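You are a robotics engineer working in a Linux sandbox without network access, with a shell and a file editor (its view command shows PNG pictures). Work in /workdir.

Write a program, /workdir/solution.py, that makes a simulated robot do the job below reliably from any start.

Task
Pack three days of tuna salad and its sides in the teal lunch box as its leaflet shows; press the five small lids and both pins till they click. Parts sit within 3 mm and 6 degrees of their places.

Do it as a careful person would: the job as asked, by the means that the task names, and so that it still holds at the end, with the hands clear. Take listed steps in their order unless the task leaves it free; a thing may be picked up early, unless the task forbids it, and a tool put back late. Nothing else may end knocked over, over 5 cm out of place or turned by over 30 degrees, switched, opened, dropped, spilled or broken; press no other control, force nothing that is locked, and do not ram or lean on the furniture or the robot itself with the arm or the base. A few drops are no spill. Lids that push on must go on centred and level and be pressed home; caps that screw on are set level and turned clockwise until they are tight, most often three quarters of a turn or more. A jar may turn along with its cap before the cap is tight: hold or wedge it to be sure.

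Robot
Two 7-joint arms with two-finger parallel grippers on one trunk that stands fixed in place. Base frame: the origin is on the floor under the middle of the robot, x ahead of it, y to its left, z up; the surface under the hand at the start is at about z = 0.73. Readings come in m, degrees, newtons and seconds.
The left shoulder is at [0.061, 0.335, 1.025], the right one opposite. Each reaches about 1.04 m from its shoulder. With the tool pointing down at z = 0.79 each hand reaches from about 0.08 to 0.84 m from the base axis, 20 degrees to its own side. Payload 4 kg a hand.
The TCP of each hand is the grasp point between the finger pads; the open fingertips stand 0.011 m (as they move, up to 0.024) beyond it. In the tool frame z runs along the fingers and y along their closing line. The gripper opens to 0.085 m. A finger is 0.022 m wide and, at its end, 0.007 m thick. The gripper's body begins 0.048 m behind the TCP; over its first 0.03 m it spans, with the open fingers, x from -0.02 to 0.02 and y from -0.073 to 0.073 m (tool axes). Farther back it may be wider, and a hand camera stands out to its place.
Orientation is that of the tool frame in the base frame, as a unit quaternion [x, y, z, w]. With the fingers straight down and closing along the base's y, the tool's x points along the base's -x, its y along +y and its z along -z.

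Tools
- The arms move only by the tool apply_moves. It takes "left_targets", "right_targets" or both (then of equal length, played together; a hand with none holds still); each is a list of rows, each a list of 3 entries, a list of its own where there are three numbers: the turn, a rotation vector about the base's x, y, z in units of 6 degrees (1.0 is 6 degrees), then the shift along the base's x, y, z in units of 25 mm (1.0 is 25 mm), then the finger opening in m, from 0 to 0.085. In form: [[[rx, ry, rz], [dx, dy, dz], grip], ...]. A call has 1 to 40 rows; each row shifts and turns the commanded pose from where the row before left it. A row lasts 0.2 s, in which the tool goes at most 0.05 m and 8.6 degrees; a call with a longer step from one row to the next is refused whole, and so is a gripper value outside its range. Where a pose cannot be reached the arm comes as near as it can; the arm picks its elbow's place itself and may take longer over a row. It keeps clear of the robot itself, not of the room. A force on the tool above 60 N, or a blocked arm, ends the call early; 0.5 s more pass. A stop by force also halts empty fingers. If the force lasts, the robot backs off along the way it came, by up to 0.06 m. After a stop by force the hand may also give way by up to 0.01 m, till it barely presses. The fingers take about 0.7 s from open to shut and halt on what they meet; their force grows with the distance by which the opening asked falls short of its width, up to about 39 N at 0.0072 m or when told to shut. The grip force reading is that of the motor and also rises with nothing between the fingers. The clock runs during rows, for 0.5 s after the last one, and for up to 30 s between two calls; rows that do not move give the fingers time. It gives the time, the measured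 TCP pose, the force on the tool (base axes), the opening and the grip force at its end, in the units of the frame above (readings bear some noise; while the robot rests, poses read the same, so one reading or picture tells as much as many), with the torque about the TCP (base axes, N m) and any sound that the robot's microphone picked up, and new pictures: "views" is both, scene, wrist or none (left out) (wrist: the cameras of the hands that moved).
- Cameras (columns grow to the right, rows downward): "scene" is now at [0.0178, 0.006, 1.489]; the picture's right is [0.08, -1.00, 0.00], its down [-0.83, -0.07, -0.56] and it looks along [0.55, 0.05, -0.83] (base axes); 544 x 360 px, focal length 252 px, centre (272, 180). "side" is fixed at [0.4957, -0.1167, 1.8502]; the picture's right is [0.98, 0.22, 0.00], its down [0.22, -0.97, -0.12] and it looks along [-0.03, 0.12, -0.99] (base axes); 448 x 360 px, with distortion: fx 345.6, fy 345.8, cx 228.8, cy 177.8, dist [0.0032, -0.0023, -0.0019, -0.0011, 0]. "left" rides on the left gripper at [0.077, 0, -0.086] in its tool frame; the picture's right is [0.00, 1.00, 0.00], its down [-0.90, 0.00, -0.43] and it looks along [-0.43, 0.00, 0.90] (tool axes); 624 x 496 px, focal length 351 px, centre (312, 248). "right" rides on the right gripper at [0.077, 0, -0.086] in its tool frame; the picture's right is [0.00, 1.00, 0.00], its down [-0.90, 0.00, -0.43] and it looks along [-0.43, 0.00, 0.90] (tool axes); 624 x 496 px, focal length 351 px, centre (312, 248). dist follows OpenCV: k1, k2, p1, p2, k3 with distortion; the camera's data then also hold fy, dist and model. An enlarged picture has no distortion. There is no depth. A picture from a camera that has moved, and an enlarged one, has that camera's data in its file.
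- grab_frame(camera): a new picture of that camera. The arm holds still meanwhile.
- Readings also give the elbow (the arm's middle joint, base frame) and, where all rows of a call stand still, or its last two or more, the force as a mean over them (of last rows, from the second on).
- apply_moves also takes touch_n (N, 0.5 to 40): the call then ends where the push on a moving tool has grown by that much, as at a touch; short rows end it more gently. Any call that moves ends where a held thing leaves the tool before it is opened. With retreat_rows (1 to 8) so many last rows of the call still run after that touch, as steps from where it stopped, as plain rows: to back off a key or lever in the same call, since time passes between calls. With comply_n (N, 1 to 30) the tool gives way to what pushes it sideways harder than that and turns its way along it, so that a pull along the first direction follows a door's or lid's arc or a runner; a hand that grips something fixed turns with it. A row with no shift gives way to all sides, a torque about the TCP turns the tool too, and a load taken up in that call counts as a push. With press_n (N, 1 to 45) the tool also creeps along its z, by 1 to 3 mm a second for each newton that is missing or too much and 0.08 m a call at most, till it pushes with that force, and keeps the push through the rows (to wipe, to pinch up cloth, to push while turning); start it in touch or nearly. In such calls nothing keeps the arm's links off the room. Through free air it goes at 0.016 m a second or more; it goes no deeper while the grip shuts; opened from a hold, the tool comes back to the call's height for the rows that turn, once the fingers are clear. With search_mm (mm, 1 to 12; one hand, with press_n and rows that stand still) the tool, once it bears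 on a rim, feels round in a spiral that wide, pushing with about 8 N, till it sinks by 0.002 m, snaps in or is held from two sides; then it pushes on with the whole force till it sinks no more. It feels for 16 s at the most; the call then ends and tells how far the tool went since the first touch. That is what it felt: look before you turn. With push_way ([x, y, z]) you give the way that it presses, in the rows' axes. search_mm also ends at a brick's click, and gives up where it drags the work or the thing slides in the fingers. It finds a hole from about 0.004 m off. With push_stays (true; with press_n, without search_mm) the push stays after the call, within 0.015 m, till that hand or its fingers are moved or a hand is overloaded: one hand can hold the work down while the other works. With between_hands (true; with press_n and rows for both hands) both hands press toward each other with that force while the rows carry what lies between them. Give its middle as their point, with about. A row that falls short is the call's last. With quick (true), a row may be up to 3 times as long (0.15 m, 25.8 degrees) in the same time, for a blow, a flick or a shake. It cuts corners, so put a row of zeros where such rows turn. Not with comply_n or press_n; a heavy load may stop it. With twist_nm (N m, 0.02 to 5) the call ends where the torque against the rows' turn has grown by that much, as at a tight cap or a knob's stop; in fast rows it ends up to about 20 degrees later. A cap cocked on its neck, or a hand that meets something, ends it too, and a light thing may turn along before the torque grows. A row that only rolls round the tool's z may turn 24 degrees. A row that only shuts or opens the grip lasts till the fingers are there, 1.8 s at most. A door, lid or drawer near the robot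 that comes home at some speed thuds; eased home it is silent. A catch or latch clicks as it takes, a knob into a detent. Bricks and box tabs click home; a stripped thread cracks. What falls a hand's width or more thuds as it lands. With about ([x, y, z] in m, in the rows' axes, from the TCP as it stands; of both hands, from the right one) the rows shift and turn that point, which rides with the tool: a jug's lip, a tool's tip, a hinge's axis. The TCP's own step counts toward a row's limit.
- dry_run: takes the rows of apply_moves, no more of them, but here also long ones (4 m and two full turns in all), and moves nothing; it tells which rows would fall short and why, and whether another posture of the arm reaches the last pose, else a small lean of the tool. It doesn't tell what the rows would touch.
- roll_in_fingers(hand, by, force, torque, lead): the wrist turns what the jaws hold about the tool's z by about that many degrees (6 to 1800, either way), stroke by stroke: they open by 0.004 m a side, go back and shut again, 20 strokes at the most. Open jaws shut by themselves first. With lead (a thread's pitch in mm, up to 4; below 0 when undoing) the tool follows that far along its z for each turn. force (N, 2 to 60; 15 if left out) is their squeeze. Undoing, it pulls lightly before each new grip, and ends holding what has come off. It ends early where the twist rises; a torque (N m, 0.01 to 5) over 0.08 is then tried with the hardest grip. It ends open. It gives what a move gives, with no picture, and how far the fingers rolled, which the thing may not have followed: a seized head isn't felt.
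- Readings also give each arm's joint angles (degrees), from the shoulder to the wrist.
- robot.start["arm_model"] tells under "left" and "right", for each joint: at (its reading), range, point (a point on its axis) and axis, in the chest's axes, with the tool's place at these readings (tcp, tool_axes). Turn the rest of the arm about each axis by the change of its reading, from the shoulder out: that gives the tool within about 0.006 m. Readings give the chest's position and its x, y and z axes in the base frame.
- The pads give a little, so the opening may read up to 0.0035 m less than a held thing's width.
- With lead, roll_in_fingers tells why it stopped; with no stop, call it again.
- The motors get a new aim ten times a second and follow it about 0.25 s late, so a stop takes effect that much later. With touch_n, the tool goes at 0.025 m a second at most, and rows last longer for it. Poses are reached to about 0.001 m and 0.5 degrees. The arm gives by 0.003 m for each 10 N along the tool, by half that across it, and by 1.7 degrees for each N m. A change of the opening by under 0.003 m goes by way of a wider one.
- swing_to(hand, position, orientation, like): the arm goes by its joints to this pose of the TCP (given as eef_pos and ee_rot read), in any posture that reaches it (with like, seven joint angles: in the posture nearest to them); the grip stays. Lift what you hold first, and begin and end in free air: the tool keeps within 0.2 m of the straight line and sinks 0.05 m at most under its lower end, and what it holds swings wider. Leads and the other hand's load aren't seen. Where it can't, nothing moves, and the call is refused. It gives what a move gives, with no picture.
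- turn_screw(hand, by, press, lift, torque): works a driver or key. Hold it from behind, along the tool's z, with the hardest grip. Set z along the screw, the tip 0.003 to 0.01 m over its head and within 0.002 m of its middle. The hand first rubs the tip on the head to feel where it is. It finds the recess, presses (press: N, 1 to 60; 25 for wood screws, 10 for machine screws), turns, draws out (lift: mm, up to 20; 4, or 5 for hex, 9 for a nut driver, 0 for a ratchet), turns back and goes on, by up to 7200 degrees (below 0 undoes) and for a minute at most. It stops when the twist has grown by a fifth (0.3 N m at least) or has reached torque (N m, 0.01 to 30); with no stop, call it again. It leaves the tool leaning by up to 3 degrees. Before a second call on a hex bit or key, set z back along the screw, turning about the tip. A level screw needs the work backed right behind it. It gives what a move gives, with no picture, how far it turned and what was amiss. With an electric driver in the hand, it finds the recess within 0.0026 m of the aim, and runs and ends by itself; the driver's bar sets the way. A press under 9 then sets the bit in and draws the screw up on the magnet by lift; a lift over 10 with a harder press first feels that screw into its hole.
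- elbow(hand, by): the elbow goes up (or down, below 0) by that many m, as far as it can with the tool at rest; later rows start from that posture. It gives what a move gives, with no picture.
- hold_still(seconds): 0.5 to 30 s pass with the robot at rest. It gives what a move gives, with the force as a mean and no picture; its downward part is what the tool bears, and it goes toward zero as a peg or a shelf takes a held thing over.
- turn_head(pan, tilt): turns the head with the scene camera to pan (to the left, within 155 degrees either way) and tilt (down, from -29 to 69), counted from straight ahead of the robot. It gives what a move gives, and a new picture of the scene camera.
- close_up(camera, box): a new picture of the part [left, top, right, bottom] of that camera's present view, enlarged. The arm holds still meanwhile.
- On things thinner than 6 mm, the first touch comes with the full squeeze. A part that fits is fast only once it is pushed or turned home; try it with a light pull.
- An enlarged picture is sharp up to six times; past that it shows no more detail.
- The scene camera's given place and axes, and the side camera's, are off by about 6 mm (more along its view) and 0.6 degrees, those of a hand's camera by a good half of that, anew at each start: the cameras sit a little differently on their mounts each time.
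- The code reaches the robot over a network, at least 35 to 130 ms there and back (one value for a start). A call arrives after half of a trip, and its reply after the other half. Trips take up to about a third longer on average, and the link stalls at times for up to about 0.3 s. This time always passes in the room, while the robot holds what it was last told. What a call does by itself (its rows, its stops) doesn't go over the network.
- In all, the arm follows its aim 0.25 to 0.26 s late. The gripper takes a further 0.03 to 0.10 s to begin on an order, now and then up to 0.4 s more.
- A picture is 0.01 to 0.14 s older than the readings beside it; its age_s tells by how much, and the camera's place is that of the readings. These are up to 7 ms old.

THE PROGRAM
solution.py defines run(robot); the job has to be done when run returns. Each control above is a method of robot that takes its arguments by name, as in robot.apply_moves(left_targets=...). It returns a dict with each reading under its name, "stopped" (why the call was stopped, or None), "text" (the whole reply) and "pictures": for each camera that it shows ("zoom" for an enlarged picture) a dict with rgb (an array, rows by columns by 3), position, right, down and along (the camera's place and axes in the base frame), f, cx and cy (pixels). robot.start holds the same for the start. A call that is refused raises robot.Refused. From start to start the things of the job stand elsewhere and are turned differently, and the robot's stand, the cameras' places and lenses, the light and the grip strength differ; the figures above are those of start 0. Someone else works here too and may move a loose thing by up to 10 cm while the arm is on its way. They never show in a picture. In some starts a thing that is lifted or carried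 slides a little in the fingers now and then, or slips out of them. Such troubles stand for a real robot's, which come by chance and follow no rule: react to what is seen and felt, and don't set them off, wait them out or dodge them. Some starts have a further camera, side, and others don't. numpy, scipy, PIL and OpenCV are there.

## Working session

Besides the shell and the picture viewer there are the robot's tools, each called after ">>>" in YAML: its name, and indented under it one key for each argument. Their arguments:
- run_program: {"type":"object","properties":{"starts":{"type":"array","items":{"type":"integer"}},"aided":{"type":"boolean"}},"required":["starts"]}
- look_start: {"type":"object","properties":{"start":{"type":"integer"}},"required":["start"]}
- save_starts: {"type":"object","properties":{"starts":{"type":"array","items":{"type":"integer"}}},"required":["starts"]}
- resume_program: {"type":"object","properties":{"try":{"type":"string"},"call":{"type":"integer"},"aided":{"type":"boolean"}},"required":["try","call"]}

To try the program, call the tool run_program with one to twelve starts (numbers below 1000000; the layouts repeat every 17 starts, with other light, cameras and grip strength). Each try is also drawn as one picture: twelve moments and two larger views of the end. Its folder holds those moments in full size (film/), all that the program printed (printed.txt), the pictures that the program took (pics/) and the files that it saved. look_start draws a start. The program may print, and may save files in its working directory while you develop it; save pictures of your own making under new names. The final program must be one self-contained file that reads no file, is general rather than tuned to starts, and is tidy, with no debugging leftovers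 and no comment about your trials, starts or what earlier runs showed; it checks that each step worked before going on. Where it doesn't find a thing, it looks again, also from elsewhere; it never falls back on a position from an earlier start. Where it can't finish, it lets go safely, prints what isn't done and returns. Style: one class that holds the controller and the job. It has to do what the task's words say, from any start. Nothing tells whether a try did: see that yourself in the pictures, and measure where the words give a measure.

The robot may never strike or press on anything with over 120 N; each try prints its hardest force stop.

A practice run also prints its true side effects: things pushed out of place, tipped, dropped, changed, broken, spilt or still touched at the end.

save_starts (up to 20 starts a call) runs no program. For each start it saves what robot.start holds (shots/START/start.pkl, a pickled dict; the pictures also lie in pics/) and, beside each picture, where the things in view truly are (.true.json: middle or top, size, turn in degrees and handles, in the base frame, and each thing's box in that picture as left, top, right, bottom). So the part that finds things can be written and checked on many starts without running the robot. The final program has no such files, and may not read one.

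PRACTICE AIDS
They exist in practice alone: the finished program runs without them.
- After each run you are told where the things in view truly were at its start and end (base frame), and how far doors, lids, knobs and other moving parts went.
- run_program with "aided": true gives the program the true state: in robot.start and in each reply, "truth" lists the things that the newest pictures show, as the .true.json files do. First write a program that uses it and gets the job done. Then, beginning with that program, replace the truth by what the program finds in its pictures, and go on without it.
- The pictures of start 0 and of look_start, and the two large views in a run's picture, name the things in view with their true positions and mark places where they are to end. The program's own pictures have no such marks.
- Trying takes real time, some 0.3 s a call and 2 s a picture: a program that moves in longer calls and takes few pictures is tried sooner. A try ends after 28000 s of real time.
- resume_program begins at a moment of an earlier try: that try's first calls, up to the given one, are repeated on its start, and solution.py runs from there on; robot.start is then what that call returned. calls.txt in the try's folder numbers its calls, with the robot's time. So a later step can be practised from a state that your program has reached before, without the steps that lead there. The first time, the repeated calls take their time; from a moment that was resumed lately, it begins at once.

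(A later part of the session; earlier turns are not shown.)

```bash
cd /workdir; cat dev/p1_shapes.py
```

```text
"""Packs the tuna salad lunch box, step by step as its leaflet shows.

The hand cameras survey the table and are calibrated on the way. Each part is found by its colours, measured by
fitting its outline, and looked at again before it is gripped, while it is held and after it is put down.
Poses are 4 x 4 matrices in metres; the parts' own measures are given in millimetres.
"""
from itertools import combinations, islice, product
from types import SimpleNamespace

import cv2
import numpy as np
from numpy.linalg import inv, norm
from scipy.optimize import least_squares
from scipy.spatial.transform import Rotation

MM = 0.001
UP = np.array([0.0, 0.0, 1.0])


# ---------------------------------------------------------------------------------------------------- geometry

def turn(axis, degrees):
    return Rotation.from_euler(axis, degrees, degrees=True).as_matrix()


def frame(place=(0, 0, 0), axes=np.eye(3)):
    pose = np.eye(4)
    pose[:3, :3], pose[:3, 3] = axes, place
    return pose


def nudge(six):
    return frame(six[:3], Rotation.from_rotvec(six[3:]).as_matrix())


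def carry(pose, points):
    return points @ pose[:3, :3].T + pose[:3, 3]


def raised(pose, by):
    return frame(UP * by) @ pose


def apart(one, other):
    """The distance and the angle in degrees between two poses."""
    return norm(one[:3, 3] - other[:3, 3]), np.degrees(Rotation.from_matrix(one[:3, :3] @ other[:3, :3].T).magnitude())


def angle_between(one, other):
    return np.degrees(np.arctan2(norm(np.cross(one, other)), np.dot(one, other)))


def tilt(pose):
    return angle_between(pose[:3, 2], UP)


def block(xs, ys, zs):
    """The corners of a block."""
    return np.array([[x, y, z] for x in xs for y in ys for z in zs]) * MM


def outline(z, half_x, half_y=None, radius=0.2, at=(0, 0)):
    """The corners of a level rectangle with rounded corners, or of a circle if only one half size is given."""
    if half_y is None:
        half_y = radius = half_x
    angle = np.radians(np.arange(3.75, 360, 7.5))
    ring = np.column_stack([np.cos(angle), np.sin(angle)])
    flat = np.sign(ring) * (np.array([half_x, half_y]) - radius) + ring * radius + at
    return np.column_stack([flat, np.full(len(flat), z)]) * MM


def evenly(corners, count):
    """Evenly spaced points around a closed polygon, and the side on which each lies."""
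    loop = np.vstack([corners, corners[:1]])
    along = np.r_[0, np.cumsum(norm(np.diff(loop, axis=0), axis=1))]
    at = (np.arange(count(along[-1])) + 0.5) * along[-1] / count(along[-1])
    return np.column_stack([np.interp(at, along, column) for column in loop.T]), np.searchsorted(along, at) - 1


def dots(*measures, **more):
    """Points every 2.5 mm around an outline."""
    return evenly(outline(*measures, **more), lambda length: int(length / 0.0025) + 4)[0]


def slab(bottom, top, half_x, half_y, edge):
    """The corners of a block with rounded edges, or of such a cylinder if half_y is None."""
    levels = [(bottom, edge), (bottom + 0.3 * edge, 0.3 * edge), (bottom + edge, 0),
              (top - edge, 0), (top - 0.3 * edge, 0.3 * edge), (top, edge)]
    return np.vstack([outline(z, half_x - inset, half_y and half_y - inset, edge - inset + 0.05)
                      for z, inset in levels])


# ------------------------------------------------------------------------------------------------------- parts

# Bounds of hue, saturation, brightness and grain, in pictures balanced on the grey strips of the fingers.
COLOURS = {
    "teal": ((172, 0.20, 0.10, 0), (197, 1, 2, 9)),
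    "dark teal": ((172, 0.20, 0.05, 0), (197, 1, 0.5, 9)),
    "mint": ((115, 0.10, 0.30, 0), (160, 0.45, 2, 9)),
    "blue": ((200, 0.25, 0.35, 0), (222, 1, 2, 9)),
    "white": ((0, 0, 0.75, 0), (360, 0.16, 2, 9)),
    "grey": ((0, 0, 0.35, 0), (360, 0.16, 2, 9)),
    "black": ((0, 0, 0, 0), (360, 0.3, 0.42, 9)),
    "wood": ((26, 0.28, 0.25, 0), (39, 0.62, 1.1, 9)),
    "cracker": ((28, 0.35, 0.50, 0), (45, 0.9, 2, 9)),
    "orange": ((15, 0.35, 0.65, 0), (29, 1, 2, 9)),
    "red": ((-14, 0.25, 0.45, 0), (10, 1, 2, 9)),
    "tuna": ((5, 0.15, 0.40, 0.35), (50, 0.45, 2, 9)),
    "mustard": ((38, 0.30, 0.55, 0), (56, 1, 2, 9)),
    "mayonnaise": ((0, 0, 0.75, 0), (360, 0.29, 2, 9)),
    "celery": ((68, 0.17, 0.35, 0), (100, 0.8, 2, 9)),
    "onion": ((-55, 0.12, 0.30, 0), (-20, 0.8, 2, 9)),
}
# How the colour differs inside an edge from outside it; with None any difference counts.
BLUER, LIGHTER, DARKER = (0, 0, 1), (0.33, 0.33, 0.33), (-0.33, -0.33, -0.33)


def kind(size, edges, marks, width, depth, count=1, hollow=False, grip_at=0, clicks=False, rolls=False, stands=True):
    """A kind of part. Its frame stands in the middle of its underside, with y along its length.

    size: half sizes and height, with None for the second half size of a round part. edges: convex pieces whose
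    silhouettes show. marks: (colour, weight, points) that tell it from other things. It is gripped across x, where
    it is `width` thick and `grip_at` from its middle, with the fingertips `depth` under its top.
    """
    half_x, half_y, height = size
    body = [dots(z, half_x, half_y) for z in (0, height / 2, height)]
    if not hollow:
        body += [dots(height, half_x * share, half_y and half_y * share) for share in (0.3, 0.65)]
    radius = np.hypot(half_x, half_y or 0) * MM
    return SimpleNamespace(
        edges=edges, marks=marks, body=np.vstack(body), count=count, clicks=clicks, rolls=rolls, stands=stands,
        hollow=hollow, round=half_y is None, radius=radius, large=radius > 0.1, height=height * MM,
        width=width * MM, depth=depth * MM, grip_at=grip_at * MM)


def cup(colour, rim, base, height, filling, level, depth, count=1):
    shell = np.vstack([outline(height, rim), outline(height - 6.5, rim), outline(0, base)])
    content = np.vstack([outline(level, filling), outline(1, base - 0.9)])
    disc = np.vstack([dots(level, filling * share) for share in (0.2, 0.45, 0.7)])
    return kind((rim, None, height), [(shell, BLUER), (outline(level, filling), None), (content, None)],
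                [(colour, 1, disc), (colour, -1, dots(level, rim + 8))],
                width=2 * rim, depth=depth, count=count, rolls=True)


def small_lid(colour, rim, window, count):
    marks = [(colour, 0.7, dots(9, (rim + window) / 2)), (colour, -0.5, dots(9, rim + 6)),
             ("grey", 0.3, dots(9, window - 5)), (colour, -0.5, dots(9, window - 5))]
    return kind((rim, None, 10), [(slab(0, 10, rim, None, 1.2), None), (outline(8.8, window), None)], marks,
                width=2 * rim, depth=8, count=count, clicks=True)


def ears(z, hole):
    return [(outline(z, radius, at=(0, y)), None) for y in (-EAR, EAR) for radius in (10.6, hole)]


def tray(colour, height, hole, rings, ring, inside):
    edges = [(outline(height, 70.1, 100.0), None), (outline(height, 68.1, 98.0), None), *ears(height, hole)]
    edges += [(outline(10.3, ring, at=at), None) for at in rings]
    marks = [(colour, 0.5, dots(height, 68, 98)), (colour, -0.5, dots(height, 80, 110)), *inside]
    shape = kind((70, 100, height), edges, marks, width=2.7, depth=25, hollow=True, grip_at=69)
    shape.body = np.vstack([shape.body, dots(height, 68, 98), *[dots(height, 10.6, at=(0, y)) for y in (-EAR, EAR)]])
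    return shape


def box_lid():
    edges = [(slab(0, 9.5, 73.8, 103.9, 0.3), None), (slab(14, 32, 6.9, 39.4, 1.3), None), *ears(13.5, 6.3)]
    marks = [("teal", 0.5, dots(12, 68, 98)), ("mint", 0.5, dots(31, 3, 35)), ("teal", -0.5, dots(12, 82, 112))]
    shape = kind((74, 104, 13), edges, marks, width=14.2, depth=15)
    shape.body, shape.height = np.vstack([shape.body, dots(32.5, 7, 39)]), 32.5 * MM
    return shape


def pin():
    edges = [(slab(60, 75, 8, None, 1.5), DARKER), (outline(75, 6.6), LIGHTER), (slab(0, 58, 3.5, None, 1), None)]
    marks = [("black", 1, np.vstack([dots(68, 2), dots(68, 4.5)])), ("black", -1, dots(68, 17)),
             ("black", -0.5, dots(35, 7))]
    shape = kind((8, None, 75), edges, marks, width=15.9, depth=13, count=2, clicks=True, rolls=True, stands=False)
    shape.body = np.vstack([dots(60, 8), dots(75, 8), dots(75, 4), *[dots(z, 3.5) for z in range(0, 60, 10)]])
    return shape


EAR = 109.1
TUB_RINGS = [(-23.8, y) for y in (62.9, 0, -62.9)]
POT_RINGS = {"mustard": (-31, 66), "mayonnaise": (31, 66), "onion": (-31, -66), "celery": (31, -66)}
CRACKER_ENDS = np.vstack([dots(37, 10, 10, at=(0, y)) for y in (-33, 33)])
KINDS = {
    "box": tray("teal", 57.3, 5.1, TUB_RINGS, 26.2,
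                [("dark teal", 0.5, dots(20, 35, 60)), ("mint", -1, dots(30, 3, 30))]),
    "tier": tray("mint", 46.5, 6.2, POT_RINGS.values(), 16.8, [("mint", 0.5, dots(20, 35, 60))]),
    "box lid": box_lid(),
    "ice pack": kind((12, 75, 43.5), [(slab(0, 43.5, 12, 74.7, 4.2), (-0.5, 0, 0.5))],
                     [("blue", 1, dots(42, 7, 69)), ("blue", -1, dots(42, 21, 85))], width=24, depth=18),
    "crackers": kind((16, 50, 37), [(slab(0, 37, 15.7, 49.7, 0.3), None), (outline(37, 16.1, 16), BLUER)],
                     [("white", 0.5, dots(37, 10, 10)), ("cracker", 0.5, CRACKER_ENDS), ("white", -0.5, CRACKER_ENDS),
                      ("white", -0.5, dots(37, 26, 26))], width=31.8, depth=10),
    "divider": kind((1.5, 66.6, 38.5), [(outline(38.5, 1.5, 66.6), BLUER), (slab(0, 38.5, 1.5, 66.6, 0.1), None)],
                    [("white", 1, dots(38, 0.3, 64)), ("white", -1, dots(38, 10, 72))],
                    width=3, depth=14, count=2, stands=False),
    "pin": pin(),
    "orange lid": small_lid("orange", 29.5, 23.4, count=3),
    "red lid": small_lid("red", 20.6, 14.5, count=2),
    "tub": cup("tuna", 26.9, 23.3, 41, 25.2, 33.3, 17, count=3),
    **{name: cup(name, 17.8, 14.3, 34.5, 15.9, 27.3, 14) for name in ("onion", "celery", "mustard", "mayonnaise")},
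}


def step(name, on, place, entry, yaw=0, push=0):
    """A step of the leaflet: a part goes to this place on another.

    Its last `entry` mm are a close fit, and it may be pressed home with `push` newtons.
    """
    seat = frame(np.multiply(place, MM), turn("z", yaw))
    return SimpleNamespace(name=name, on=on, seat=seat, entry=entry * MM, push=push)


STEPS = [
    step("ice pack", "box", (37.5, 0, 5), 9),
    *[step("tub", "box", (*ring, 5), 6) for ring in TUB_RINGS],
    *[step("orange lid", "tub", (0, 0, 35), 7, push=16) for _ in TUB_RINGS],
    step("tier", "box", (0, 0, 52), 7, push=10),
    *[step(name, "tier", (*POT_RINGS[name], 6), 5) for name in ("mustard", "mayonnaise")],
    *[step("red lid", name, (0, 0, 28.5), 7, push=16) for name in ("mustard", "mayonnaise")],
    *[step(name, "tier", (*POT_RINGS[name], 6), 5) for name in ("onion", "celery")],
    *[step("divider", "tier", (0, y, 6), 41, yaw=90, push=10) for y in (33, -33)],
    step("crackers", "tier", (0, 0, 6), 5, yaw=90),
    step("box lid", "tier", (0, 0, 41), 7, push=10),
    *[step("pin", "box", (0, y, 44), 63, push=22) for y in (EAR, -EAR)],
]


def inside(thing, points, margin):
    """Which of the points lie in the block around a thing."""
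    local = carry(inv(thing.pose), points)
    return np.all((local > thing.shape.body.min(axis=0) - margin) & (local < thing.shape.body.max(axis=0) + margin), -1)


def solid(thing):
    return carry(thing.pose, thing.shape.body)


def upper_middle(shape, pose):
    return frame(carry(pose, UP * 0.75 * shape.height))


def levelled(shape, pose, floors):
    """The pose stood upright, and on one of the floors, as far as it is within the error of measuring."""
    if tilt(pose) > (np.degrees(0.002 / max(shape.radius, shape.height)) if shape.stands else 6):
        return pose
    axes = turn("z", np.degrees(np.arctan2(pose[1, 0], pose[0, 0])))
    pose = upper_middle(shape, pose) @ frame(-UP * 0.75 * shape.height, axes)
    drop = min((floor - pose[2, 3] for floor in floors), key=abs, default=0)
    return raised(pose, drop) if shape.stands and abs(drop) < 0.0025 else pose


def facing_like(goal, pose):
    """The goal or, since every part looks the same from both ends, its half turn: whichever is nearer to the pose."""
    return goal if goal[:2, 0] @ pose[:2, 0] > 0 else goal @ frame(axes=turn("z", 180))


def misfit(shape, pose, goal):
    """How far a part is from a goal: the distance of its middle, and its angle apart from its own symmetry."""
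    distance = norm(carry(pose, UP * shape.height / 2) - carry(goal, UP * shape.height / 2))
    if shape.round:
        return distance, angle_between(pose[:3, 2], goal[:3, 2])
    return distance, apart(pose, facing_like(goal, pose))[1]


# ------------------------------------------------------------------------------------------------------- robot

HANDS = ("left", "right")
SHOULDERS = {"left": np.array([0.061, 0.335, 1.025]), "right": np.array([0.061, -0.335, 1.025])}
UPPER_ARM, FOREARM, WRIST, REACH = 0.42, 0.314, 0.31, 0.715
WIDEST = 0.085
FLAT = np.diag([1.0, -1.0, -1.0])
MOUNT = frame((0.077, 0, -0.086), turn("y", -25.47) @ turn("z", 90))
FLOORS = (0.730, 0.742)
# The middle and the half sizes of the area that is searched.
TABLE = (0.56, 0.12), (0.36, 0.66)
# Places, headings and pitches from which the right hand surveys its half of the table; the left hand mirrors them.
SURVEY = [(0.55, -0.45, -90, 0), (0.35, -0.35, -90, 15), (0.65, -0.30, 0, 15), (0.65, -0.05, 0, 15),
          (0.50, -0.30, 45, 0), (0.50, -0.25, 45, 30), (0.35, -0.10, 90, 15), (0.55, -0.05, 90, 30)]
MIDLINE, SURVEY_HEIGHT = 0.075, 1.02


def tool_axes(heading, pitch=0.0):
    """Fingers down, the camera on the side that `heading` points to; pitch leans the fingertips that way."""
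    return turn("z", heading) @ turn("y", -pitch) @ FLAT


def heading_and_lean(axes):
    x, y, z, w = Rotation.from_matrix(axes @ FLAT).as_quat()
    heading = (np.degrees(2 * np.arctan2(z, w)) + 180) % 360 - 180
    return heading, Rotation.from_matrix(turn("z", -heading) @ axes @ FLAT).as_rotvec()


def fingertip(opening):
    """How far the fingertips stand beyond the TCP."""
    return np.sqrt(0.05715 ** 2 - (0.0376 - (WIDEST - opening) / 2) ** 2) - 0.0322


def pad_edges(opening):
    """The grey strips and dark faces of the two pads, in the tool frame."""
    pieces, half = [], opening / MM / 2
    for side in (-1, 1):
        face = [side * half, side * (half + 1.7)]
        pieces.append((block([10.8], [face[1], side * (half + 6.9)], [-26, 8.8]), LIGHTER))
        pieces.append((np.vstack([block([-10.8, 10.8], face, [-26, 7.3]), block([-9.7, 9.7], face, [9.9]),
                                  block([-7.1, 7.1], face, [11])]), DARKER))
    return pieces


def hand_pieces(opening):
    """Convex pieces that cover what the hand's camera sees of the gripper, in the tool frame."""
    half, tip = opening / MM / 2, fingertip(opening) / MM
    pieces = [block([-20, 20], [-40, 40], [-48, -80])]
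    for side in (-1, 1):
        pieces.append(block([-12, 12], side * np.array([half - 0.5, half + 8]), [tip + 1, tip - 38]))
        pieces.append(block([-9, 9], side * np.array([half, half + 15]), [tip - 6, tip - 45]))
        pieces.append(np.vstack([block([-15, 15], side * np.array([half + 3, half + 20]), [tip - 36]),
                                 block([-20, 20], side * np.array([half - 2, half + 36]), [tip - 50]),
                                 block([-20, 20], side * np.array([15, 73]), [-65])]))
    return pieces


def hand_blocks(width, opening):
    """The gripper as it closes from `opening` to `width`: from x, to x, from y, to y (mirrored) and front z, in mm."""
    inner, half, tip = width / MM / 2, opening / MM / 2, fingertip(width) / MM
    return [(-11, 11, inner, half + 7, tip), (-8, 8, inner, half + 13.5, tip - 6.5),
            (-18, 18, inner, half + 33, tip - 40), (-20, 20, -73, 73, -48), (-40, 40, -45, 45, -72),
            (-55, 102, -45, 45, -85)]


def clearance(tool, blocks, points):
    """The least gap between the points and a gripper that comes in along its z.

    A gap ahead of the fingers counts threefold, since touch guards that direction.
    """
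    x, y, z = carry(inv(tool), points).T / MM
    return MM * min(np.max([x0 - x, x - x1, y0 - abs(y), abs(y) - y1, 3 * (z - front)], axis=0).min(initial=99)
                    for x0, x1, y0, y1, front in blocks)


def passing_height(here, there, riding, points):
    """The height at which the tool, with these points riding on it, gets over the points on its way."""
    way = (there - here)[:2, 3]
    share = np.clip((points[:, :2] - here[:2, 3]) @ way / (way @ way + 1e-9), 0, 1)
    aside = norm(points[:, :2] - here[:2, 3] - share[:, None] * way, axis=1)
    return 0.015 + max(points[aside < np.hypot(x, y) + 0.012, 2].max(initial=0) - z
                       for pose in (here, there) for x, y, z in riding @ pose[:3, :3].T)


def grips_on(shape, lying):
    """The tool's poses in a part's frame; a lying part also takes slanted grips that can stand it up."""
    grips = []
    for pitch in (0, 10, 20, 33, 45) + (60, -33, -45, 84, -84) * lying:
        spare = shape.clicks * 0.0055 * np.sin(np.radians(min(abs(pitch), 84 - abs(pitch))))
        for heading, x in product((90,) if shape.round else (90, -90), {shape.grip_at, -shape.grip_at}):
            axes = tool_axes(heading, pitch)
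            middle = np.array([x, 0, shape.height - shape.depth / 2])
            grips.append(frame(middle - axes[:, 2] * (fingertip(shape.width) - shape.depth / 2 + spare), axes))
    return grips


def within_reach(hand, tool):
    """The pose, drawn level toward the shoulder as far as the arm's length needs."""
    line = tool[:3, 3] - WRIST * tool[:3, 2] - SHOULDERS[hand]
    excess = max(0.0, 1 - np.sqrt(REACH ** 2 - line[2] ** 2) / norm(line[:2]))
    return frame(-excess * line * (1, 1, 0)) @ tool


def strain(hand, tool):
    """How awkward a tool pose is for an arm with its elbow up: 0 is easy, 1 and more is out of reach."""
    line = tool[:3, 3] - WRIST * tool[:3, 2] - SHOULDERS[hand]
    span = norm(line)
    if not 0.28 < span < 0.725:
        return 1.0
    line, above = line / span, UP - line * line[2] / span ** 2
    ahead = (span ** 2 + FOREARM ** 2 - UPPER_ARM ** 2) / (2 * span)
    forearm = line * ahead - above / norm(above) * np.sqrt(FOREARM ** 2 - ahead ** 2)
    bend = angle_between(forearm, tool[:3, 2])
    roll = angle_between(forearm - tool[:3, 2] * (forearm @ tool[:3, 2]), tool[:3, 0])
    heading = abs(heading_and_lean(tool[:3, :3])[0])
    return max(0.0, (span - 0.685) / 0.04, (roll - 70) / 65, (heading - 140) / 25, (35 - bend) / 20, (bend - 95) / 15)
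```

```bash
cd /workdir; cat dev/p2_vision.py
```

```text
# ------------------------------------------------------------------------------------------------------ vision

def project(view, points):
    seen = (points - view.pose[:3, 3]) @ view.pose[:3, :3]
    return view.centre + view.f * seen[..., :2] / np.maximum(seen[..., 2:], 0.01)


def blot_out(view, pieces):
    """A copy of the view in which whatever lies behind these convex pieces counts as unseen."""
    clear = view.clear.copy()
    for points in pieces:
        cv2.fillConvexPoly(clear, cv2.convexHull(project(view, points).round().astype(np.int32)), 0)
    return SimpleNamespace(**{**vars(view), "clear": clear})


def balanced(rgb, gains):
    """The picture with its colours balanced; an overexposed channel counts as bright as the brightest."""
    image = rgb * gains
    return np.where(rgb > 240, image.max(axis=2, keepdims=True), image)


def colour_map(view, colour):
    """1 where the view shows that colour, else 0."""
    if not view.maps:
        grey = view.image.mean(axis=2)
        coarse = cv2.GaussianBlur(grey, (0, 0), 2)
        grain = 10 * abs(cv2.GaussianBlur(grey, (0, 0), 0.7) - coarse) / (coarse + 10)
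        hsv = cv2.cvtColor(cv2.GaussianBlur(view.image, (0, 0), 0.8) / 255, cv2.COLOR_RGB2HSV)
        view.maps["hsv"] = np.int16(np.dstack([hsv, cv2.GaussianBlur(grain, (0, 0), 2)]) * 50)
    if colour not in view.maps:
        low, high = np.array(COLOURS[colour]) * 50.0
        view.maps[colour] = 1 & np.bitwise_or(*(cv2.inRange(view.maps["hsv"], low + lap, high + lap)
                                                for lap in (0, np.array([360 * 50, 0, 0, 0]))))
    return view.maps[colour]


def likeness(views, shape, pose):
    """How well the colours in the views suit that part at that pose, up to 1."""
    total = 0.0
    for colour, weight, points in shape.marks:
        hits = seen = 0
        for view in views:
            at = project(view, carry(pose, points)).astype(np.float32)[None]
            clear = cv2.remap(view.clear, at, None, cv2.INTER_NEAREST)
            hits += np.count_nonzero(clear * cv2.remap(colour_map(view, colour), at, None, cv2.INTER_NEAREST))
            seen += np.count_nonzero(clear)
        total += weight * hits / (seen + 1.0)
    return total


def edge_profiles(view, points, contrast, pivot, step):
    """Edge strength across each stretch of a convex piece's silhouette, and how a move of the piece shifts it."""
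    hull = points[cv2.convexHull(project(view, points).astype(np.float32), returnPoints=False)[:, 0]]
    spots, side = evenly(hull, lambda length: 4 * max(int(length / 0.004), 10))
    corners = project(view, hull)
    normal = (np.roll(corners, -1, axis=0) - corners)[side, ::-1] * [1, -1]
    normal /= norm(normal, axis=1, keepdims=True) + 1e-9
    at, depth = project(view, spots), np.maximum((spots - view.pose[:3, 3]) @ view.pose[:3, 2], 0.01)
    pitch = max(0.6, step * view.f / depth.mean())
    grid = (at[:, None] + normal[:, None] * pitch * np.arange(-16.5, 17)[:, None]).astype(np.float32)
    seen = cv2.remap(view.clear, grid[:, 14:20].copy(), None, cv2.INTER_NEAREST).reshape(-1, 24).all(axis=1)
    colour = cv2.remap(view.image, grid, None, cv2.INTER_LINEAR, borderMode=cv2.BORDER_REPLICATE)
    colour = colour.reshape(-1, 4, 34, 3).mean(axis=1)
    drop = (colour[:, :-3] + colour[:, 1:-2] - colour[:, 2:-1] - colour[:, 3:]) / 2
    edge = norm(drop, axis=2) / 1.73 if contrast is None else np.maximum(drop @ np.float32(contrast), 0)
    slope = np.column_stack([normal * view.f, -np.sum(normal * (at - view.centre), axis=1)]) / depth[:, None]
    slope = slope @ view.pose[:3, :3].T / pitch
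    lever = np.hstack([slope, np.cross(spots - pivot, slope)]).reshape(-1, 4, 6).mean(axis=1)
    return edge[seen], lever[seen]


def fit_edges(views, edges, pose, spread, about, steps=(0.8, 0.4, 0.25, 0.25)):
    """Moves a part till its silhouettes lie on the edges in the views; gives its pose and the share of them found.

    spread says how far it may be off, in mm and degrees, along and around the axes of the pose `about`.
    """
    basis = np.kron(np.eye(2), about[:3, :3]) * np.r_[np.multiply(spread[:3], MM), np.radians(spread[3:])]
    pivot, total, chance = about[:3, 3].copy(), np.zeros(6), np.random.default_rng(0)
    for step in steps:
        found = [edge_profiles(view, carry(pose, points), contrast, pivot, step * MM)
                 for view in views for points, contrast in edges]
        if sum(len(edge) for edge, _ in found) < 12:
            return pose, 0.0
        edge, lever = np.vstack([edge for edge, _ in found]), np.vstack([lever for _, lever in found]) @ basis
        rows, before, middle, after = np.arange(len(edge)), edge[:, :-2], edge[:, 1:-1], edge[:, 2:]
        peak = (middle > before) & (middle >= after)
        place = np.arange(-14, 15) + peak * (after - before) / (2 * np.maximum(2 * middle - after - before, 1e-6))
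        strength = (peak * middle ** 2 / (middle ** 2 + 16)).astype(np.float32)
        move = np.zeros(6)
        if step > 0.3:
            table = np.pad(cv2.GaussianBlur(strength, (0, 1), 1.2), ((0, 0), (1, 1)))
            reach = np.minimum(1, 4 / np.sqrt(np.mean(lever ** 2, axis=0) + 1e-9))
            for share in (1, 0.4):
                tries = move + np.vstack([np.zeros(6), chance.normal(size=(800, 6))]) * reach * share
                columns = np.clip(np.float32(tries) @ np.float32(lever.T) + 15.5, 0, 30).astype(np.int32)
                move = tries[np.argmax(table[rows, columns].mean(axis=1) - 0.002 * np.sum((tries + total) ** 2, 1))]
        for tolerance in (2.5, 2.0, 1.5, 1.5):
            miss = place - (lever @ move)[:, None]
            weight = strength * np.exp(-0.5 * (miss / tolerance) ** 2)
            best = weight.argmax(axis=1)
            miss, weight = miss[rows, best], weight[rows, best]
            move = move + np.linalg.solve(lever.T @ (lever * weight[:, None]) / 4 + np.eye(6),
                                          lever.T @ (weight * miss) / 4 - total - move)
        total += move
        pose = frame(pivot) @ nudge(basis @ move) @ frame(-pivot) @ pose
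        pivot += (basis @ move)[:3]
    return pose, float(weight.mean())


def cross_rays(one, pixels, other, other_pixels):
    """For matched pixels of two views: by how much their rays miss each other, where, and the size of a pixel there."""
    rays = [np.column_stack([(at - view.centre) / view.f, np.ones(len(at))]) @ view.pose[:3, :3].T
            for view, at in ((one, pixels), (other, other_pixels))]
    base, normal = other.pose[:3, 3] - one.pose[:3, 3], np.cross(*rays)
    size = np.sum(normal ** 2, axis=1) + 1e-12
    far, other_far = (np.sum(np.cross(base, ray) * normal, axis=1) / size for ray in rays[::-1])
    return (normal @ base / np.sqrt(size), one.pose[:3, 3] + rays[0] * far[:, None],
            np.hypot(far / one.f, other_far / other.f))


def match_features(views):
    sift = cv2.SIFT_create(contrastThreshold=0.012, enable_precise_upscale=True)
    features = []
    for view in views:
        keys, looks = sift.detectAndCompute(cv2.cvtColor(view.rgb, cv2.COLOR_RGB2GRAY),
                                            cv2.erode(view.clear, np.ones((41, 41))))
        small = [index for index, key in enumerate(keys) if key.size < 14]
        if len(small) > 2:
            features.append((view, np.array([keys[index].pt for index in small]), looks[small]))
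    matches = []
    for (one, pixels, looks), (other, other_pixels, other_looks) in combinations(features, 2):
        pairs = [(best.queryIdx, best.trainIdx) for best, second in cv2.BFMatcher().knnMatch(looks, other_looks, k=2)
                 if best.distance < 0.75 * second.distance]
        if pairs:
            here, there = pixels[[pair[0] for pair in pairs]], other_pixels[[pair[1] for pair in pairs]]
            miss, spot, _ = cross_rays(one, here, other, there)
            good = (abs(miss) < 0.01) & (spot[:, 2] > 0.65) & (spot[:, 2] < 1.0)
            if good.sum() > 2:
                matches.append((one, here[good], other, there[good]))
    return matches


def grid_over(middle, half, cell=0.002):
    return SimpleNamespace(corner=np.subtract(middle[:2], half), cell=cell,
                           size=tuple(int(2 * side / cell) for side in np.broadcast_to(half, 2)))


def paint(mask, grid, points, value):
    """Fills the cells under the convex hull of the points."""
    cells = np.int32((points[:, :2] - grid.corner) / grid.cell)[:, ::-1].copy()
    cv2.fillConvexPoly(mask, cv2.convexHull(cells), value)


def cell_places(grid, chosen, z):
    return np.column_stack([grid.corner + grid.cell * np.argwhere(chosen), np.broadcast_to(z, grid.size)[chosen]])


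def flatten(view, image, grid, z):
    """The image as it would lie on the level plane at height z, cell by cell of the grid."""
    axes = view.pose[:3, :3].T
    lens = np.array([[view.f, 0, view.centre[0]], [0, view.f, view.centre[1]], [0, 0, 1]])
    plane = np.column_stack([axes[:, 1] * grid.cell, axes[:, 0] * grid.cell,
                             axes @ (np.r_[grid.corner, z] - view.pose[:3, 3])])
    return cv2.warpPerspective(image, lens @ plane, grid.size[::-1], flags=cv2.INTER_LINEAR | cv2.WARP_INVERSE_MAP)


def colour_layer(views, colour, grid, z):
    """For each cell at height z, the share of the views that show that colour there."""
    shown = sum(flatten(view, 15 * colour_map(view, colour) * view.clear, grid, z) / np.float32(15) for view in views)
    return shown / (sum(flatten(view, view.clear, grid, z) for view in views) + np.float32(0.4))


def colour_peaks(views, shape, floors):
    """Upright poses on these floor heights at which the colours suit the part, best first."""
    thin = min(np.ptp(shape.body, axis=0)) < 0.005
    grid = grid_over(*TABLE, cell=0.004 if shape.radius > 0.04 and not thin else 0.002)
    layers, reach = {}, int((shape.radius + 0.02) / grid.cell)
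    best, best_yaw, best_floor = (np.zeros(grid.size, np.float32) for _ in range(3))
    for yaw in [0] if shape.round else np.arange(-90, 90, 3 if thin else 6):
        for floor in floors:
            kernels = {}
            for colour, weight, points in shape.marks:
                layer = colour, round(floor + points[0, 2], 3)
                if layer not in layers:
                    layers[layer] = colour_layer(views, colour, grid, layer[1])
                kernel = kernels.setdefault(layer, np.zeros((2 * reach + 1, 2 * reach + 1), np.float32))
                cells = np.rint((points @ turn("z", yaw).T)[:, :2] / grid.cell).astype(int) + reach
                np.add.at(kernel, tuple(cells.T), weight / len(points))
            score = sum(cv2.filter2D(layers[layer], -1, kernel, borderType=cv2.BORDER_CONSTANT)
                        for layer, kernel in kernels.items())
            best_yaw[score > best], best_floor[score > best] = yaw, floor
            best = np.maximum(best, score)
    while best.max() > 0.15:
        cell = np.unravel_index(best.argmax(), best.shape)
        pose = frame([*(grid.corner + grid.cell * np.array(cell)), best_floor[cell]], turn("z", best_yaw[cell]))
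        yield pose
        paint(best, grid, carry(pose, shape.body + np.sign(shape.body) * 0.012), 0)


def laid_down(shape, place, heading):
    """The pose of a part that lies on its side over `place`, with its top toward `heading`."""
    return (frame(place + UP * 0.9 * shape.radius, turn("z", heading) @ turn("y", 84))
            @ frame((0, 0, -0.45 * shape.height)))


def showing(views, place):
    """The views in which a place is in the picture and not hidden."""
    return [view for view in views
            if cv2.remap(view.clear, np.float32(project(view, place))[None, None], None, cv2.INTER_NEAREST).any()]


def best_fit(views, shape, guesses, spread, steps=(0.8, 0.4, 0.25, 0.25)):
    return max((fit_edges(views, shape.edges, pose, spread, upper_middle(shape, pose), steps) for pose in guesses),
               key=lambda fit: fit[1])


def measure(views, shape, rough, floors):
    """The pose of a part whose colours show around `rough`, standing or lying, and how sure that is, up to 1."""
    middle = upper_middle(shape, rough)[:3, 3]
    views = [view for view in views if np.all(abs(project(view, middle) - view.centre) < 1.1 * view.f)]
    guesses = [raised(rough, floor - rough[2, 3]) @ frame(axes=turn("z", yaw))
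               for floor in floors if abs(floor - rough[2, 3]) < 0.015 for yaw in (0, 180)[:1 + shape.hollow]]
    spread = (4, 4, 4, 10, 10, 0) if shape.round else (4, 4, 4, 2, 2, 3)
    fits = [best_fit(views, shape, guesses, spread)]
    fits.append(best_fit(views, shape, [fits[0][0]], spread, (0.5, 0.31, 0.25)))
    if shape.rolls and max(sure for _, sure in fits) < 0.6:
        lying = [laid_down(shape, rough[:3, 3], heading) for heading in range(0, 360, 30)]
        pose = best_fit(views, shape, lying, (5, 5, 4, 3, 3, 12), (0.8, 0.5))[0]
        fits.append(best_fit(views, shape, [pose], (2, 2, 2, 3, 3, 4), (0.4, 0.25, 0.25)))
    return max(fits, key=lambda fit: fit[1])


def calibrate(views):
    """For each hand, how its camera truly sits on the mount and the gains that balance its colours.

    Matched features must lie on rays that meet, and the finger pads must show where the gripper has them.
    """
    matches, pads, gains = match_features(views), {}, {}

    def errors(guess, scale):
        mounts = dict(zip(HANDS, map(nudge, guess.reshape(2, 6))))
        for view in views:
            view.pose = view.tool @ MOUNT @ mounts[view.hand]
        misses = np.concatenate([miss / pixel for miss, _, pixel in (cross_rays(*match) for match in matches)])
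        return np.concatenate([2 * scale * np.sign(misses) * np.sqrt(np.log1p((misses / scale) ** 2)),
                               guess * np.tile(np.repeat([250, 150], 3), 2),
                               *[carry(MOUNT @ mounts[hand], place) / 0.0001 for hand, place in pads.items()]])

    guess = least_squares(errors, np.zeros(12), x_scale=1e-3, args=[1.5]).x
    for hand, mount in zip(HANDS, guess.reshape(2, 6)):
        own = [view for view in views if view.hand == hand]
        mean = SimpleNamespace(image=np.float32(np.mean([view.rgb for view in own], axis=0)), f=own[0].f,
                               centre=own[0].centre, clear=np.ones_like(own[0].clear), pose=MOUNT @ nudge(mount))
        pose = fit_edges([mean], pad_edges(own[0].opening), np.eye(4), (3, 3, 4, 0.2, 0.2, 0.2), np.eye(4),
                         (0.6, 0.31, 0.15, 0.15))[0]
        pads[hand] = (inv(mean.pose) @ pose)[:3, 3]
        columns, rows = np.rint(project(mean, carry(pose, block([10.8], [-47, 47], range(-20, 1, 5))))).astype(int).T
        gains[hand] = np.float32(128 / mean.image[rows, columns].mean(axis=0))
    guess = least_squares(errors, guess, x_scale=1e-3, args=[0.4]).x
    return dict(zip(HANDS, map(nudge, guess.reshape(2, 6)))), gains


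def relief(views, grid, heights):
    """Points at which the fine detail of at least three views agrees: the edges of whatever stands on the table."""
    details = []
    for view in views:
        light = np.log(view.image.mean(axis=2) + 15)
        detail = cv2.GaussianBlur(light, (0, 0), 1) - cv2.GaussianBlur(light, (0, 0), 3)
        detail /= np.sqrt(cv2.GaussianBlur(detail ** 2, (0, 0), 3) + 0.012 ** 2)
        clear = cv2.erode(view.clear, np.ones((9, 9)))
        details.append(np.float32(np.dstack([detail * clear, clear])))
    best, top = np.zeros(grid.size, np.float32), np.zeros(grid.size)
    for z in heights:
        total = squares = count = 0
        for view, detail in zip(views, details):
            flat, seen = cv2.split(flatten(view, detail, grid, z))
            total, squares, count = total + flat, squares + flat * flat, count + seen
        agreement = cv2.blur((total * total - squares) / (count * (count - 1) + 2), (5, 5)) * (count > 2.5)
        top[agreement > best] = z
        best = np.maximum(best, agreement)
    return cell_places(grid, best > 0.4, top)
```

```bash
cd /workdir; sed -n 1,270p dev/p3_job.py
```

```text
# --------------------------------------------------------------------------------------------------------- job

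TOUCH = 4
PAUSE = [[0, 0, 0], [0, 0, 0]]
TRIES = 8
# Sideways offsets in mm at which a part feels for its seat, one after the other.
FEELS = [(0, 0), (0, 0), (1.2, 0), (-1.2, 0), (0, 1.2), (0, -1.2), (2, 2), (-2, -2), (2, -2), (-2, 2)]


class LunchPacker:
    """Works with one arm at a time while the other is parked. A RuntimeError stands for a setback."""

    def __init__(self, robot):
        self.robot, self.state, self.hand = robot, dict(robot.start), HANDS[0]
        self.opening, self.load = dict.fromkeys(HANDS, WIDEST), dict.fromkeys(HANDS)
        self.drifts = {hand: [] for hand in HANDS}
        self.mounts, self.gains = dict.fromkeys(HANDS, np.eye(4)), dict.fromkeys(HANDS, np.float32(1))
        self.things = [SimpleNamespace(name=name, number=number, shape=shape, pose=None, known=False, clicked=False,
                                       covered=False) for name, shape in KINDS.items() for number in range(shape.count)]
        self.stack, self.floors, self.shunned = self.things[:1], FLOORS, []
        self.grid = grid_over(*TABLE)
        self.board, self.clutter = None, np.zeros((0, 3))

    # ---- moving

    def tool(self):
        axes = Rotation.from_quat(self.state[self.hand + "_ee_rot"]).as_matrix()
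        return frame(self.state[self.hand + "_eef_pos"], axes)

    def width(self):
        return self.state[self.hand + "_width"]

    def play(self, rows, **guard):
        """Runs rows of turn and shift; tells whether a touch ended them."""
        hand, thing = self.hand, self.load[self.hand]
        for first in range(0, len(rows), 40):
            targets = [[*row, self.opening[hand]] for row in rows[first:first + 40]]
            reply = self.robot.apply_moves(**{hand + "_targets": targets}, **guard)
            self.state.update(reply)
            if reply["stopped"]:
                break
        if thing:
            thing.pose = self.tool() @ thing.hold
            thing.clicked |= any(sound in str(reply.get("heard")) for sound in ("snap", "click"))
            if self.width() < thing.shape.width - (0.004 if thing.shape.width > 0.01 else 0.0017):
                self.load[hand], thing.known = None, False
                raise RuntimeError(f"the {thing.name} slipped out of the fingers")
        if reply["stopped"] and not guard:
            raise RuntimeError(reply["stopped"])
        return bool(reply["stopped"])

    def move(self, *goals, start=None, pace=0.045, still=0, **guard):
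        """Goes from the measured pose through the goals in straight lines, turning the way the wrist allows."""
        here, rows = self.tool() if start is None else start, []
        heading = heading_and_lean(here[:3, :3])[0]
        if abs(heading) > 150:
            wrist = self.state[self.hand + "_joint angles"][6] * self.state["arm_model"][self.hand]["axis"][6][2]
            heading = heading % 360 - 360 * (wrist < 0)
        for goal in goals:
            lean, (goal_heading, goal_lean) = heading_and_lean(here[:3, :3])[1], heading_and_lean(goal[:3, :3])
            swing = np.hypot(goal_heading - heading, np.degrees(norm(goal_lean - lean)))
            shift, axes = (goal - here)[:3, 3], here[:3, :3]
            count = int(max(norm(shift) / pace, swing / 8)) + 1
            for share in np.arange(1, count + 1) / count:
                after = (turn("z", heading + share * (goal_heading - heading))
                         @ Rotation.from_rotvec(lean + share * (goal_lean - lean)).as_matrix() @ FLAT)
                twist, axes = Rotation.from_matrix(after @ axes.T).as_rotvec(degrees=True), after
                rows.append([(twist / 6).tolist(), (shift / count / 0.025).tolist()])
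            rows.append(PAUSE)
            here, heading = goal, goal_heading
        return self.play(rows[:-1] + [PAUSE] * still, **guard)

    def route(self, goal):
        """The way to the goal: up as far as the things in between need, across, and down."""
        here, thing = self.tool(), self.load[self.hand]
        blocks = hand_blocks(self.width(), max(self.width(), self.opening[self.hand]))
        riding = [block([x0, x1], [-y, y], [front]) for x0, x1, _, y, front in blocks]
        riding += [carry(thing.hold, thing.shape.body[::7])] if thing else []
        unforeseen = [*here[:2, 3], self.floors[1] + 0.045]
        around = np.vstack([self.bodies(thing), self.clutter, unforeseen])
        level = min(passing_height(here, goal, np.vstack(riding), around), SURVEY_HEIGHT)

        def climb(pose):
            rise = level - pose[2, 3]
            top = within_reach(self.hand, raised(pose, rise))
            if rise < 0.003:
                return []
            straight = apart(top, raised(pose, rise))[0] < 0.001
            return [top] if straight else [within_reach(self.hand, raised(pose, min(rise, 0.05))), top]

        return climb(here) + climb(goal)[::-1] + [goal]

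    def travel(self, goal):
        for _ in range(2):
            self.move(*self.route(goal), still=2)
            if np.all(np.less(apart(self.tool(), goal), (0.012, 5))):
                return
        self.fail(goal, f"the {self.hand} arm falls short")

    def creep(self, goals, pace):
        """Goes slowly through the goals, guarded by touch; tells whether it touched something.

        From the second goal on it makes up only half of the error that it reads, as the rest is the joints' play.
        """
        start = self.tool()
        for goal in goals:
            if self.move(goal, start=start, pace=pace, touch_n=TOUCH):
                return True
            start = (goal + self.tool()) / 2
        return False

    def grip(self, opening):
        self.opening[self.hand] = opening
        self.play([PAUSE] * 2)

    def park(self):
        side = np.sign(SHOULDERS[self.hand][1])
        self.travel(frame((0.35, side * 0.55, 1.0), tool_axes(side * 30)))

    def use(self, hand):
        if hand != self.hand:
            self.park()
            self.hand = hand

    def fail(self, tool, why):
        """Gives up a try; later plans avoid this pose of the tool."""
        self.shunned.append((self.hand, tool))
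        raise RuntimeError(why)

    # ---- looking

    def look(self):
        picture = self.robot.grab_frame(camera=self.hand)["pictures"][self.hand]
        axes = Rotation.from_matrix(np.column_stack([picture[axis] for axis in ("right", "down", "along")]))
        felt = self.tool() @ MOUNT
        self.drifts[self.hand].append(np.r_[felt[:3, 3] - picture["position"],
                                            (Rotation.from_matrix(felt[:3, :3]) * axes.inv()).as_rotvec()])
        return self.develop(SimpleNamespace(
            hand=self.hand, rgb=np.ascontiguousarray(picture["rgb"], np.uint8), f=picture["f"], opening=self.width(),
            centre=np.array([picture["cx"], picture["cy"]]) - 0.5, place=np.array(picture["position"]), axes=axes))

    def develop(self, view):
        """Places a picture by the calibration and the arm's readings, balances it and masks the gripper."""
        drift = np.mean(self.drifts[view.hand][-8:], axis=0)
        view.tool = frame(view.place + drift[:3], (Rotation.from_rotvec(drift[3:]) * view.axes).as_matrix()) @ inv(MOUNT)
        view.pose, view.image = view.tool @ MOUNT @ self.mounts[view.hand], balanced(view.rgb, self.gains[view.hand])
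        view.clear, view.maps = np.ones(view.rgb.shape[:2], np.uint8), {}
        return blot_out(view, [carry(view.tool, piece) for piece in hand_pieces(view.opening)])

    def survey(self, hands, shift=(0, 0)):
        views = []
        for hand in hands:
            self.use(hand)
            self.opening[hand], own = WIDEST, []
            for x, y, heading, pitch in SURVEY:
                if hand == "left":
                    y, heading = 2 * MIDLINE - y, -heading
                self.travel(frame((x + shift[0], y + shift[1], SURVEY_HEIGHT), tool_axes(heading, pitch)))
                own.append(self.look())
            views += [self.develop(view) for view in own]
        return views

    def identify(self, views):
        """Finds in these views the things whose places aren't known."""
        floors = {*self.floors, *(round(thing.pose[2, 3], 2) for thing in self.stack[1:])}
        for name, shape in KINDS.items():
            wanted = [thing for thing in self.things if thing.name == name and not thing.known]
            found = []
            for rough in islice(colour_peaks(views, shape, floors), shape.count + 6 if wanted else 0):
                count = len(showing(views, upper_middle(shape, rough)[:3, 3]))
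                if sum(worth > 1 for worth, _ in found) < len(wanted) and count > 1 and self.is_vacant(shape, rough):
                    pose, sure = measure(views, shape, rough, floors)
                    like = likeness(views, shape, pose)
                    if sure > 0.48 and like > 0.25:
                        found.append(((sure + like) * count / (count + 1), pose))
            for _, pose in sorted(found, key=lambda fit: -fit[0]):
                if wanted and self.is_vacant(shape, pose):
                    self.record(wanted.pop(), pose)

    def is_vacant(self, shape, pose):
        middle = carry(pose, UP * shape.height / 2)
        return not any(inside(thing, middle, 0.002) for thing in self.things if thing.known and not thing.shape.hollow)

    def record(self, thing, pose):
        """Notes where a thing is; whatever is packed goes along with the lunch box."""
        pose = levelled(thing.shape, pose, self.floors)
        if thing is self.top() and thing.pose is not None:
            shift = pose @ inv(thing.pose)
            for packed in self.stack:
                packed.pose = shift @ packed.pose
        thing.pose, thing.known = pose, True

    def top(self):
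        """The uppermost of box, tier and box lid that is packed."""
        return [thing for thing in self.stack if thing.shape.large][-1]

    def map_table(self):
        """Calibrates the cameras, finds the parts, and maps the board and whatever else stands around."""
        views = self.survey(HANDS)
        self.mounts, self.gains = calibrate(views)
        views = [self.develop(view) for view in views]
        self.identify(views)
        self.find_lost()
        board = self.top().pose[2, 3]
        table, board = self.floors = board - (FLOORS[1] - FLOORS[0]), board
        self.board = cv2.morphologyEx(np.uint8(colour_layer(views, "wood", self.grid, board) > 0.4),
                                      cv2.MORPH_OPEN, np.ones((5, 5)))
        points = relief(views, self.grid, np.r_[table - 0.003:0.85:0.003, 0.85:1.0:0.006])
        points = points[points[:, 2] > board + 0.005]
        for thing in self.things:
            points = points[~inside(thing, np.minimum(points, (1, 1, solid(thing)[:, 2].max())), 0.01)]
            around = carry(thing.pose, thing.shape.body + np.sign(thing.shape.body) * 0.006)
            paint(self.board, self.grid, around, int(thing.shape.stands and abs(thing.pose[2, 3] - board) < 0.001))
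        self.clutter = points

    def find_lost(self):
        """Looks for things whose places aren't known: first with the nearer hand, then from elsewhere with both."""
        free = [hand for hand in HANDS if not self.load[hand]]
        for shift in ((0, 0), (0.04, 0.06), (-0.06, -0.06), None):
            lost = [thing for thing in self.things if not thing.known]
            if not lost:
                return
            if shift is None:
                raise LookupError("can't find the " + ", the ".join(thing.name for thing in lost))
            near = {HANDS[int(thing.pose[1, 3] < MIDLINE)] for thing in lost if thing.pose is not None}
            self.identify(self.survey([hand for hand in free if hand in near and not any(shift)] or free, shift))

    def refit(self, thing, views):
        """Measures a thing where it is believed to be; gives how far off that was, or None if it isn't there."""
        others = [other for other in self.things if other is not thing and other.known and (
            any(other is load for load in self.load.values())
            or thing.shape.hollow and not other.shape.large and inside(thing, other.pose[:3, 3], 0))]
        views = [blot_out(view, map(solid, others)) for view in views]
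        lean = 0.3 if thing.shape.large else 1.5
        pose, sure = best_fit(views, thing.shape, [thing.pose], (3, 3, 0.4, lean, lean, 2))
        if sure < 0.45:
            return None
        off = misfit(thing.shape, pose, thing.pose)[0]
        self.record(thing, pose)
        return off

    def confirm(self, thing, views):
        """Makes sure that a thing is at rest where it is believed to be."""
        for _ in range(3):
            off = self.refit(thing, views)
            if off is not None and off < 0.0025:
                return
            if off is None:
                break
            views = [self.look()]
        thing.known = False
        raise RuntimeError(f"the {thing.name} isn't where it was")

    def inspect(self, *things):
        """Confirms things that lie together, from two sides."""
        place = carry(things[0].pose, UP * things[0].shape.height) + (-0.04, 0, 0.09)
        tools = [frame(place + (0, 0.03 * side, 0), tool_axes(50 * side, 10)) for side in (1, -1)]
        self.use(min(HANDS, key=lambda hand: max(strain(hand, tool) for tool in tools) + 0.5 * (hand != self.hand)))
        self.opening[self.hand], views = WIDEST, []
        for tool in tools:
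            self.travel(within_reach(self.hand, tool))
            views.append(self.look())
        for thing in things:
            self.confirm(thing, views)

    def check_hold(self, thing, view):
        """Measures how a thing sits in the fingers; gives how far and by what angle it has slid."""
        before, pads = view.tool @ thing.hold, view.tool @ frame((0, 0, fingertip(view.opening) - 0.003))
```

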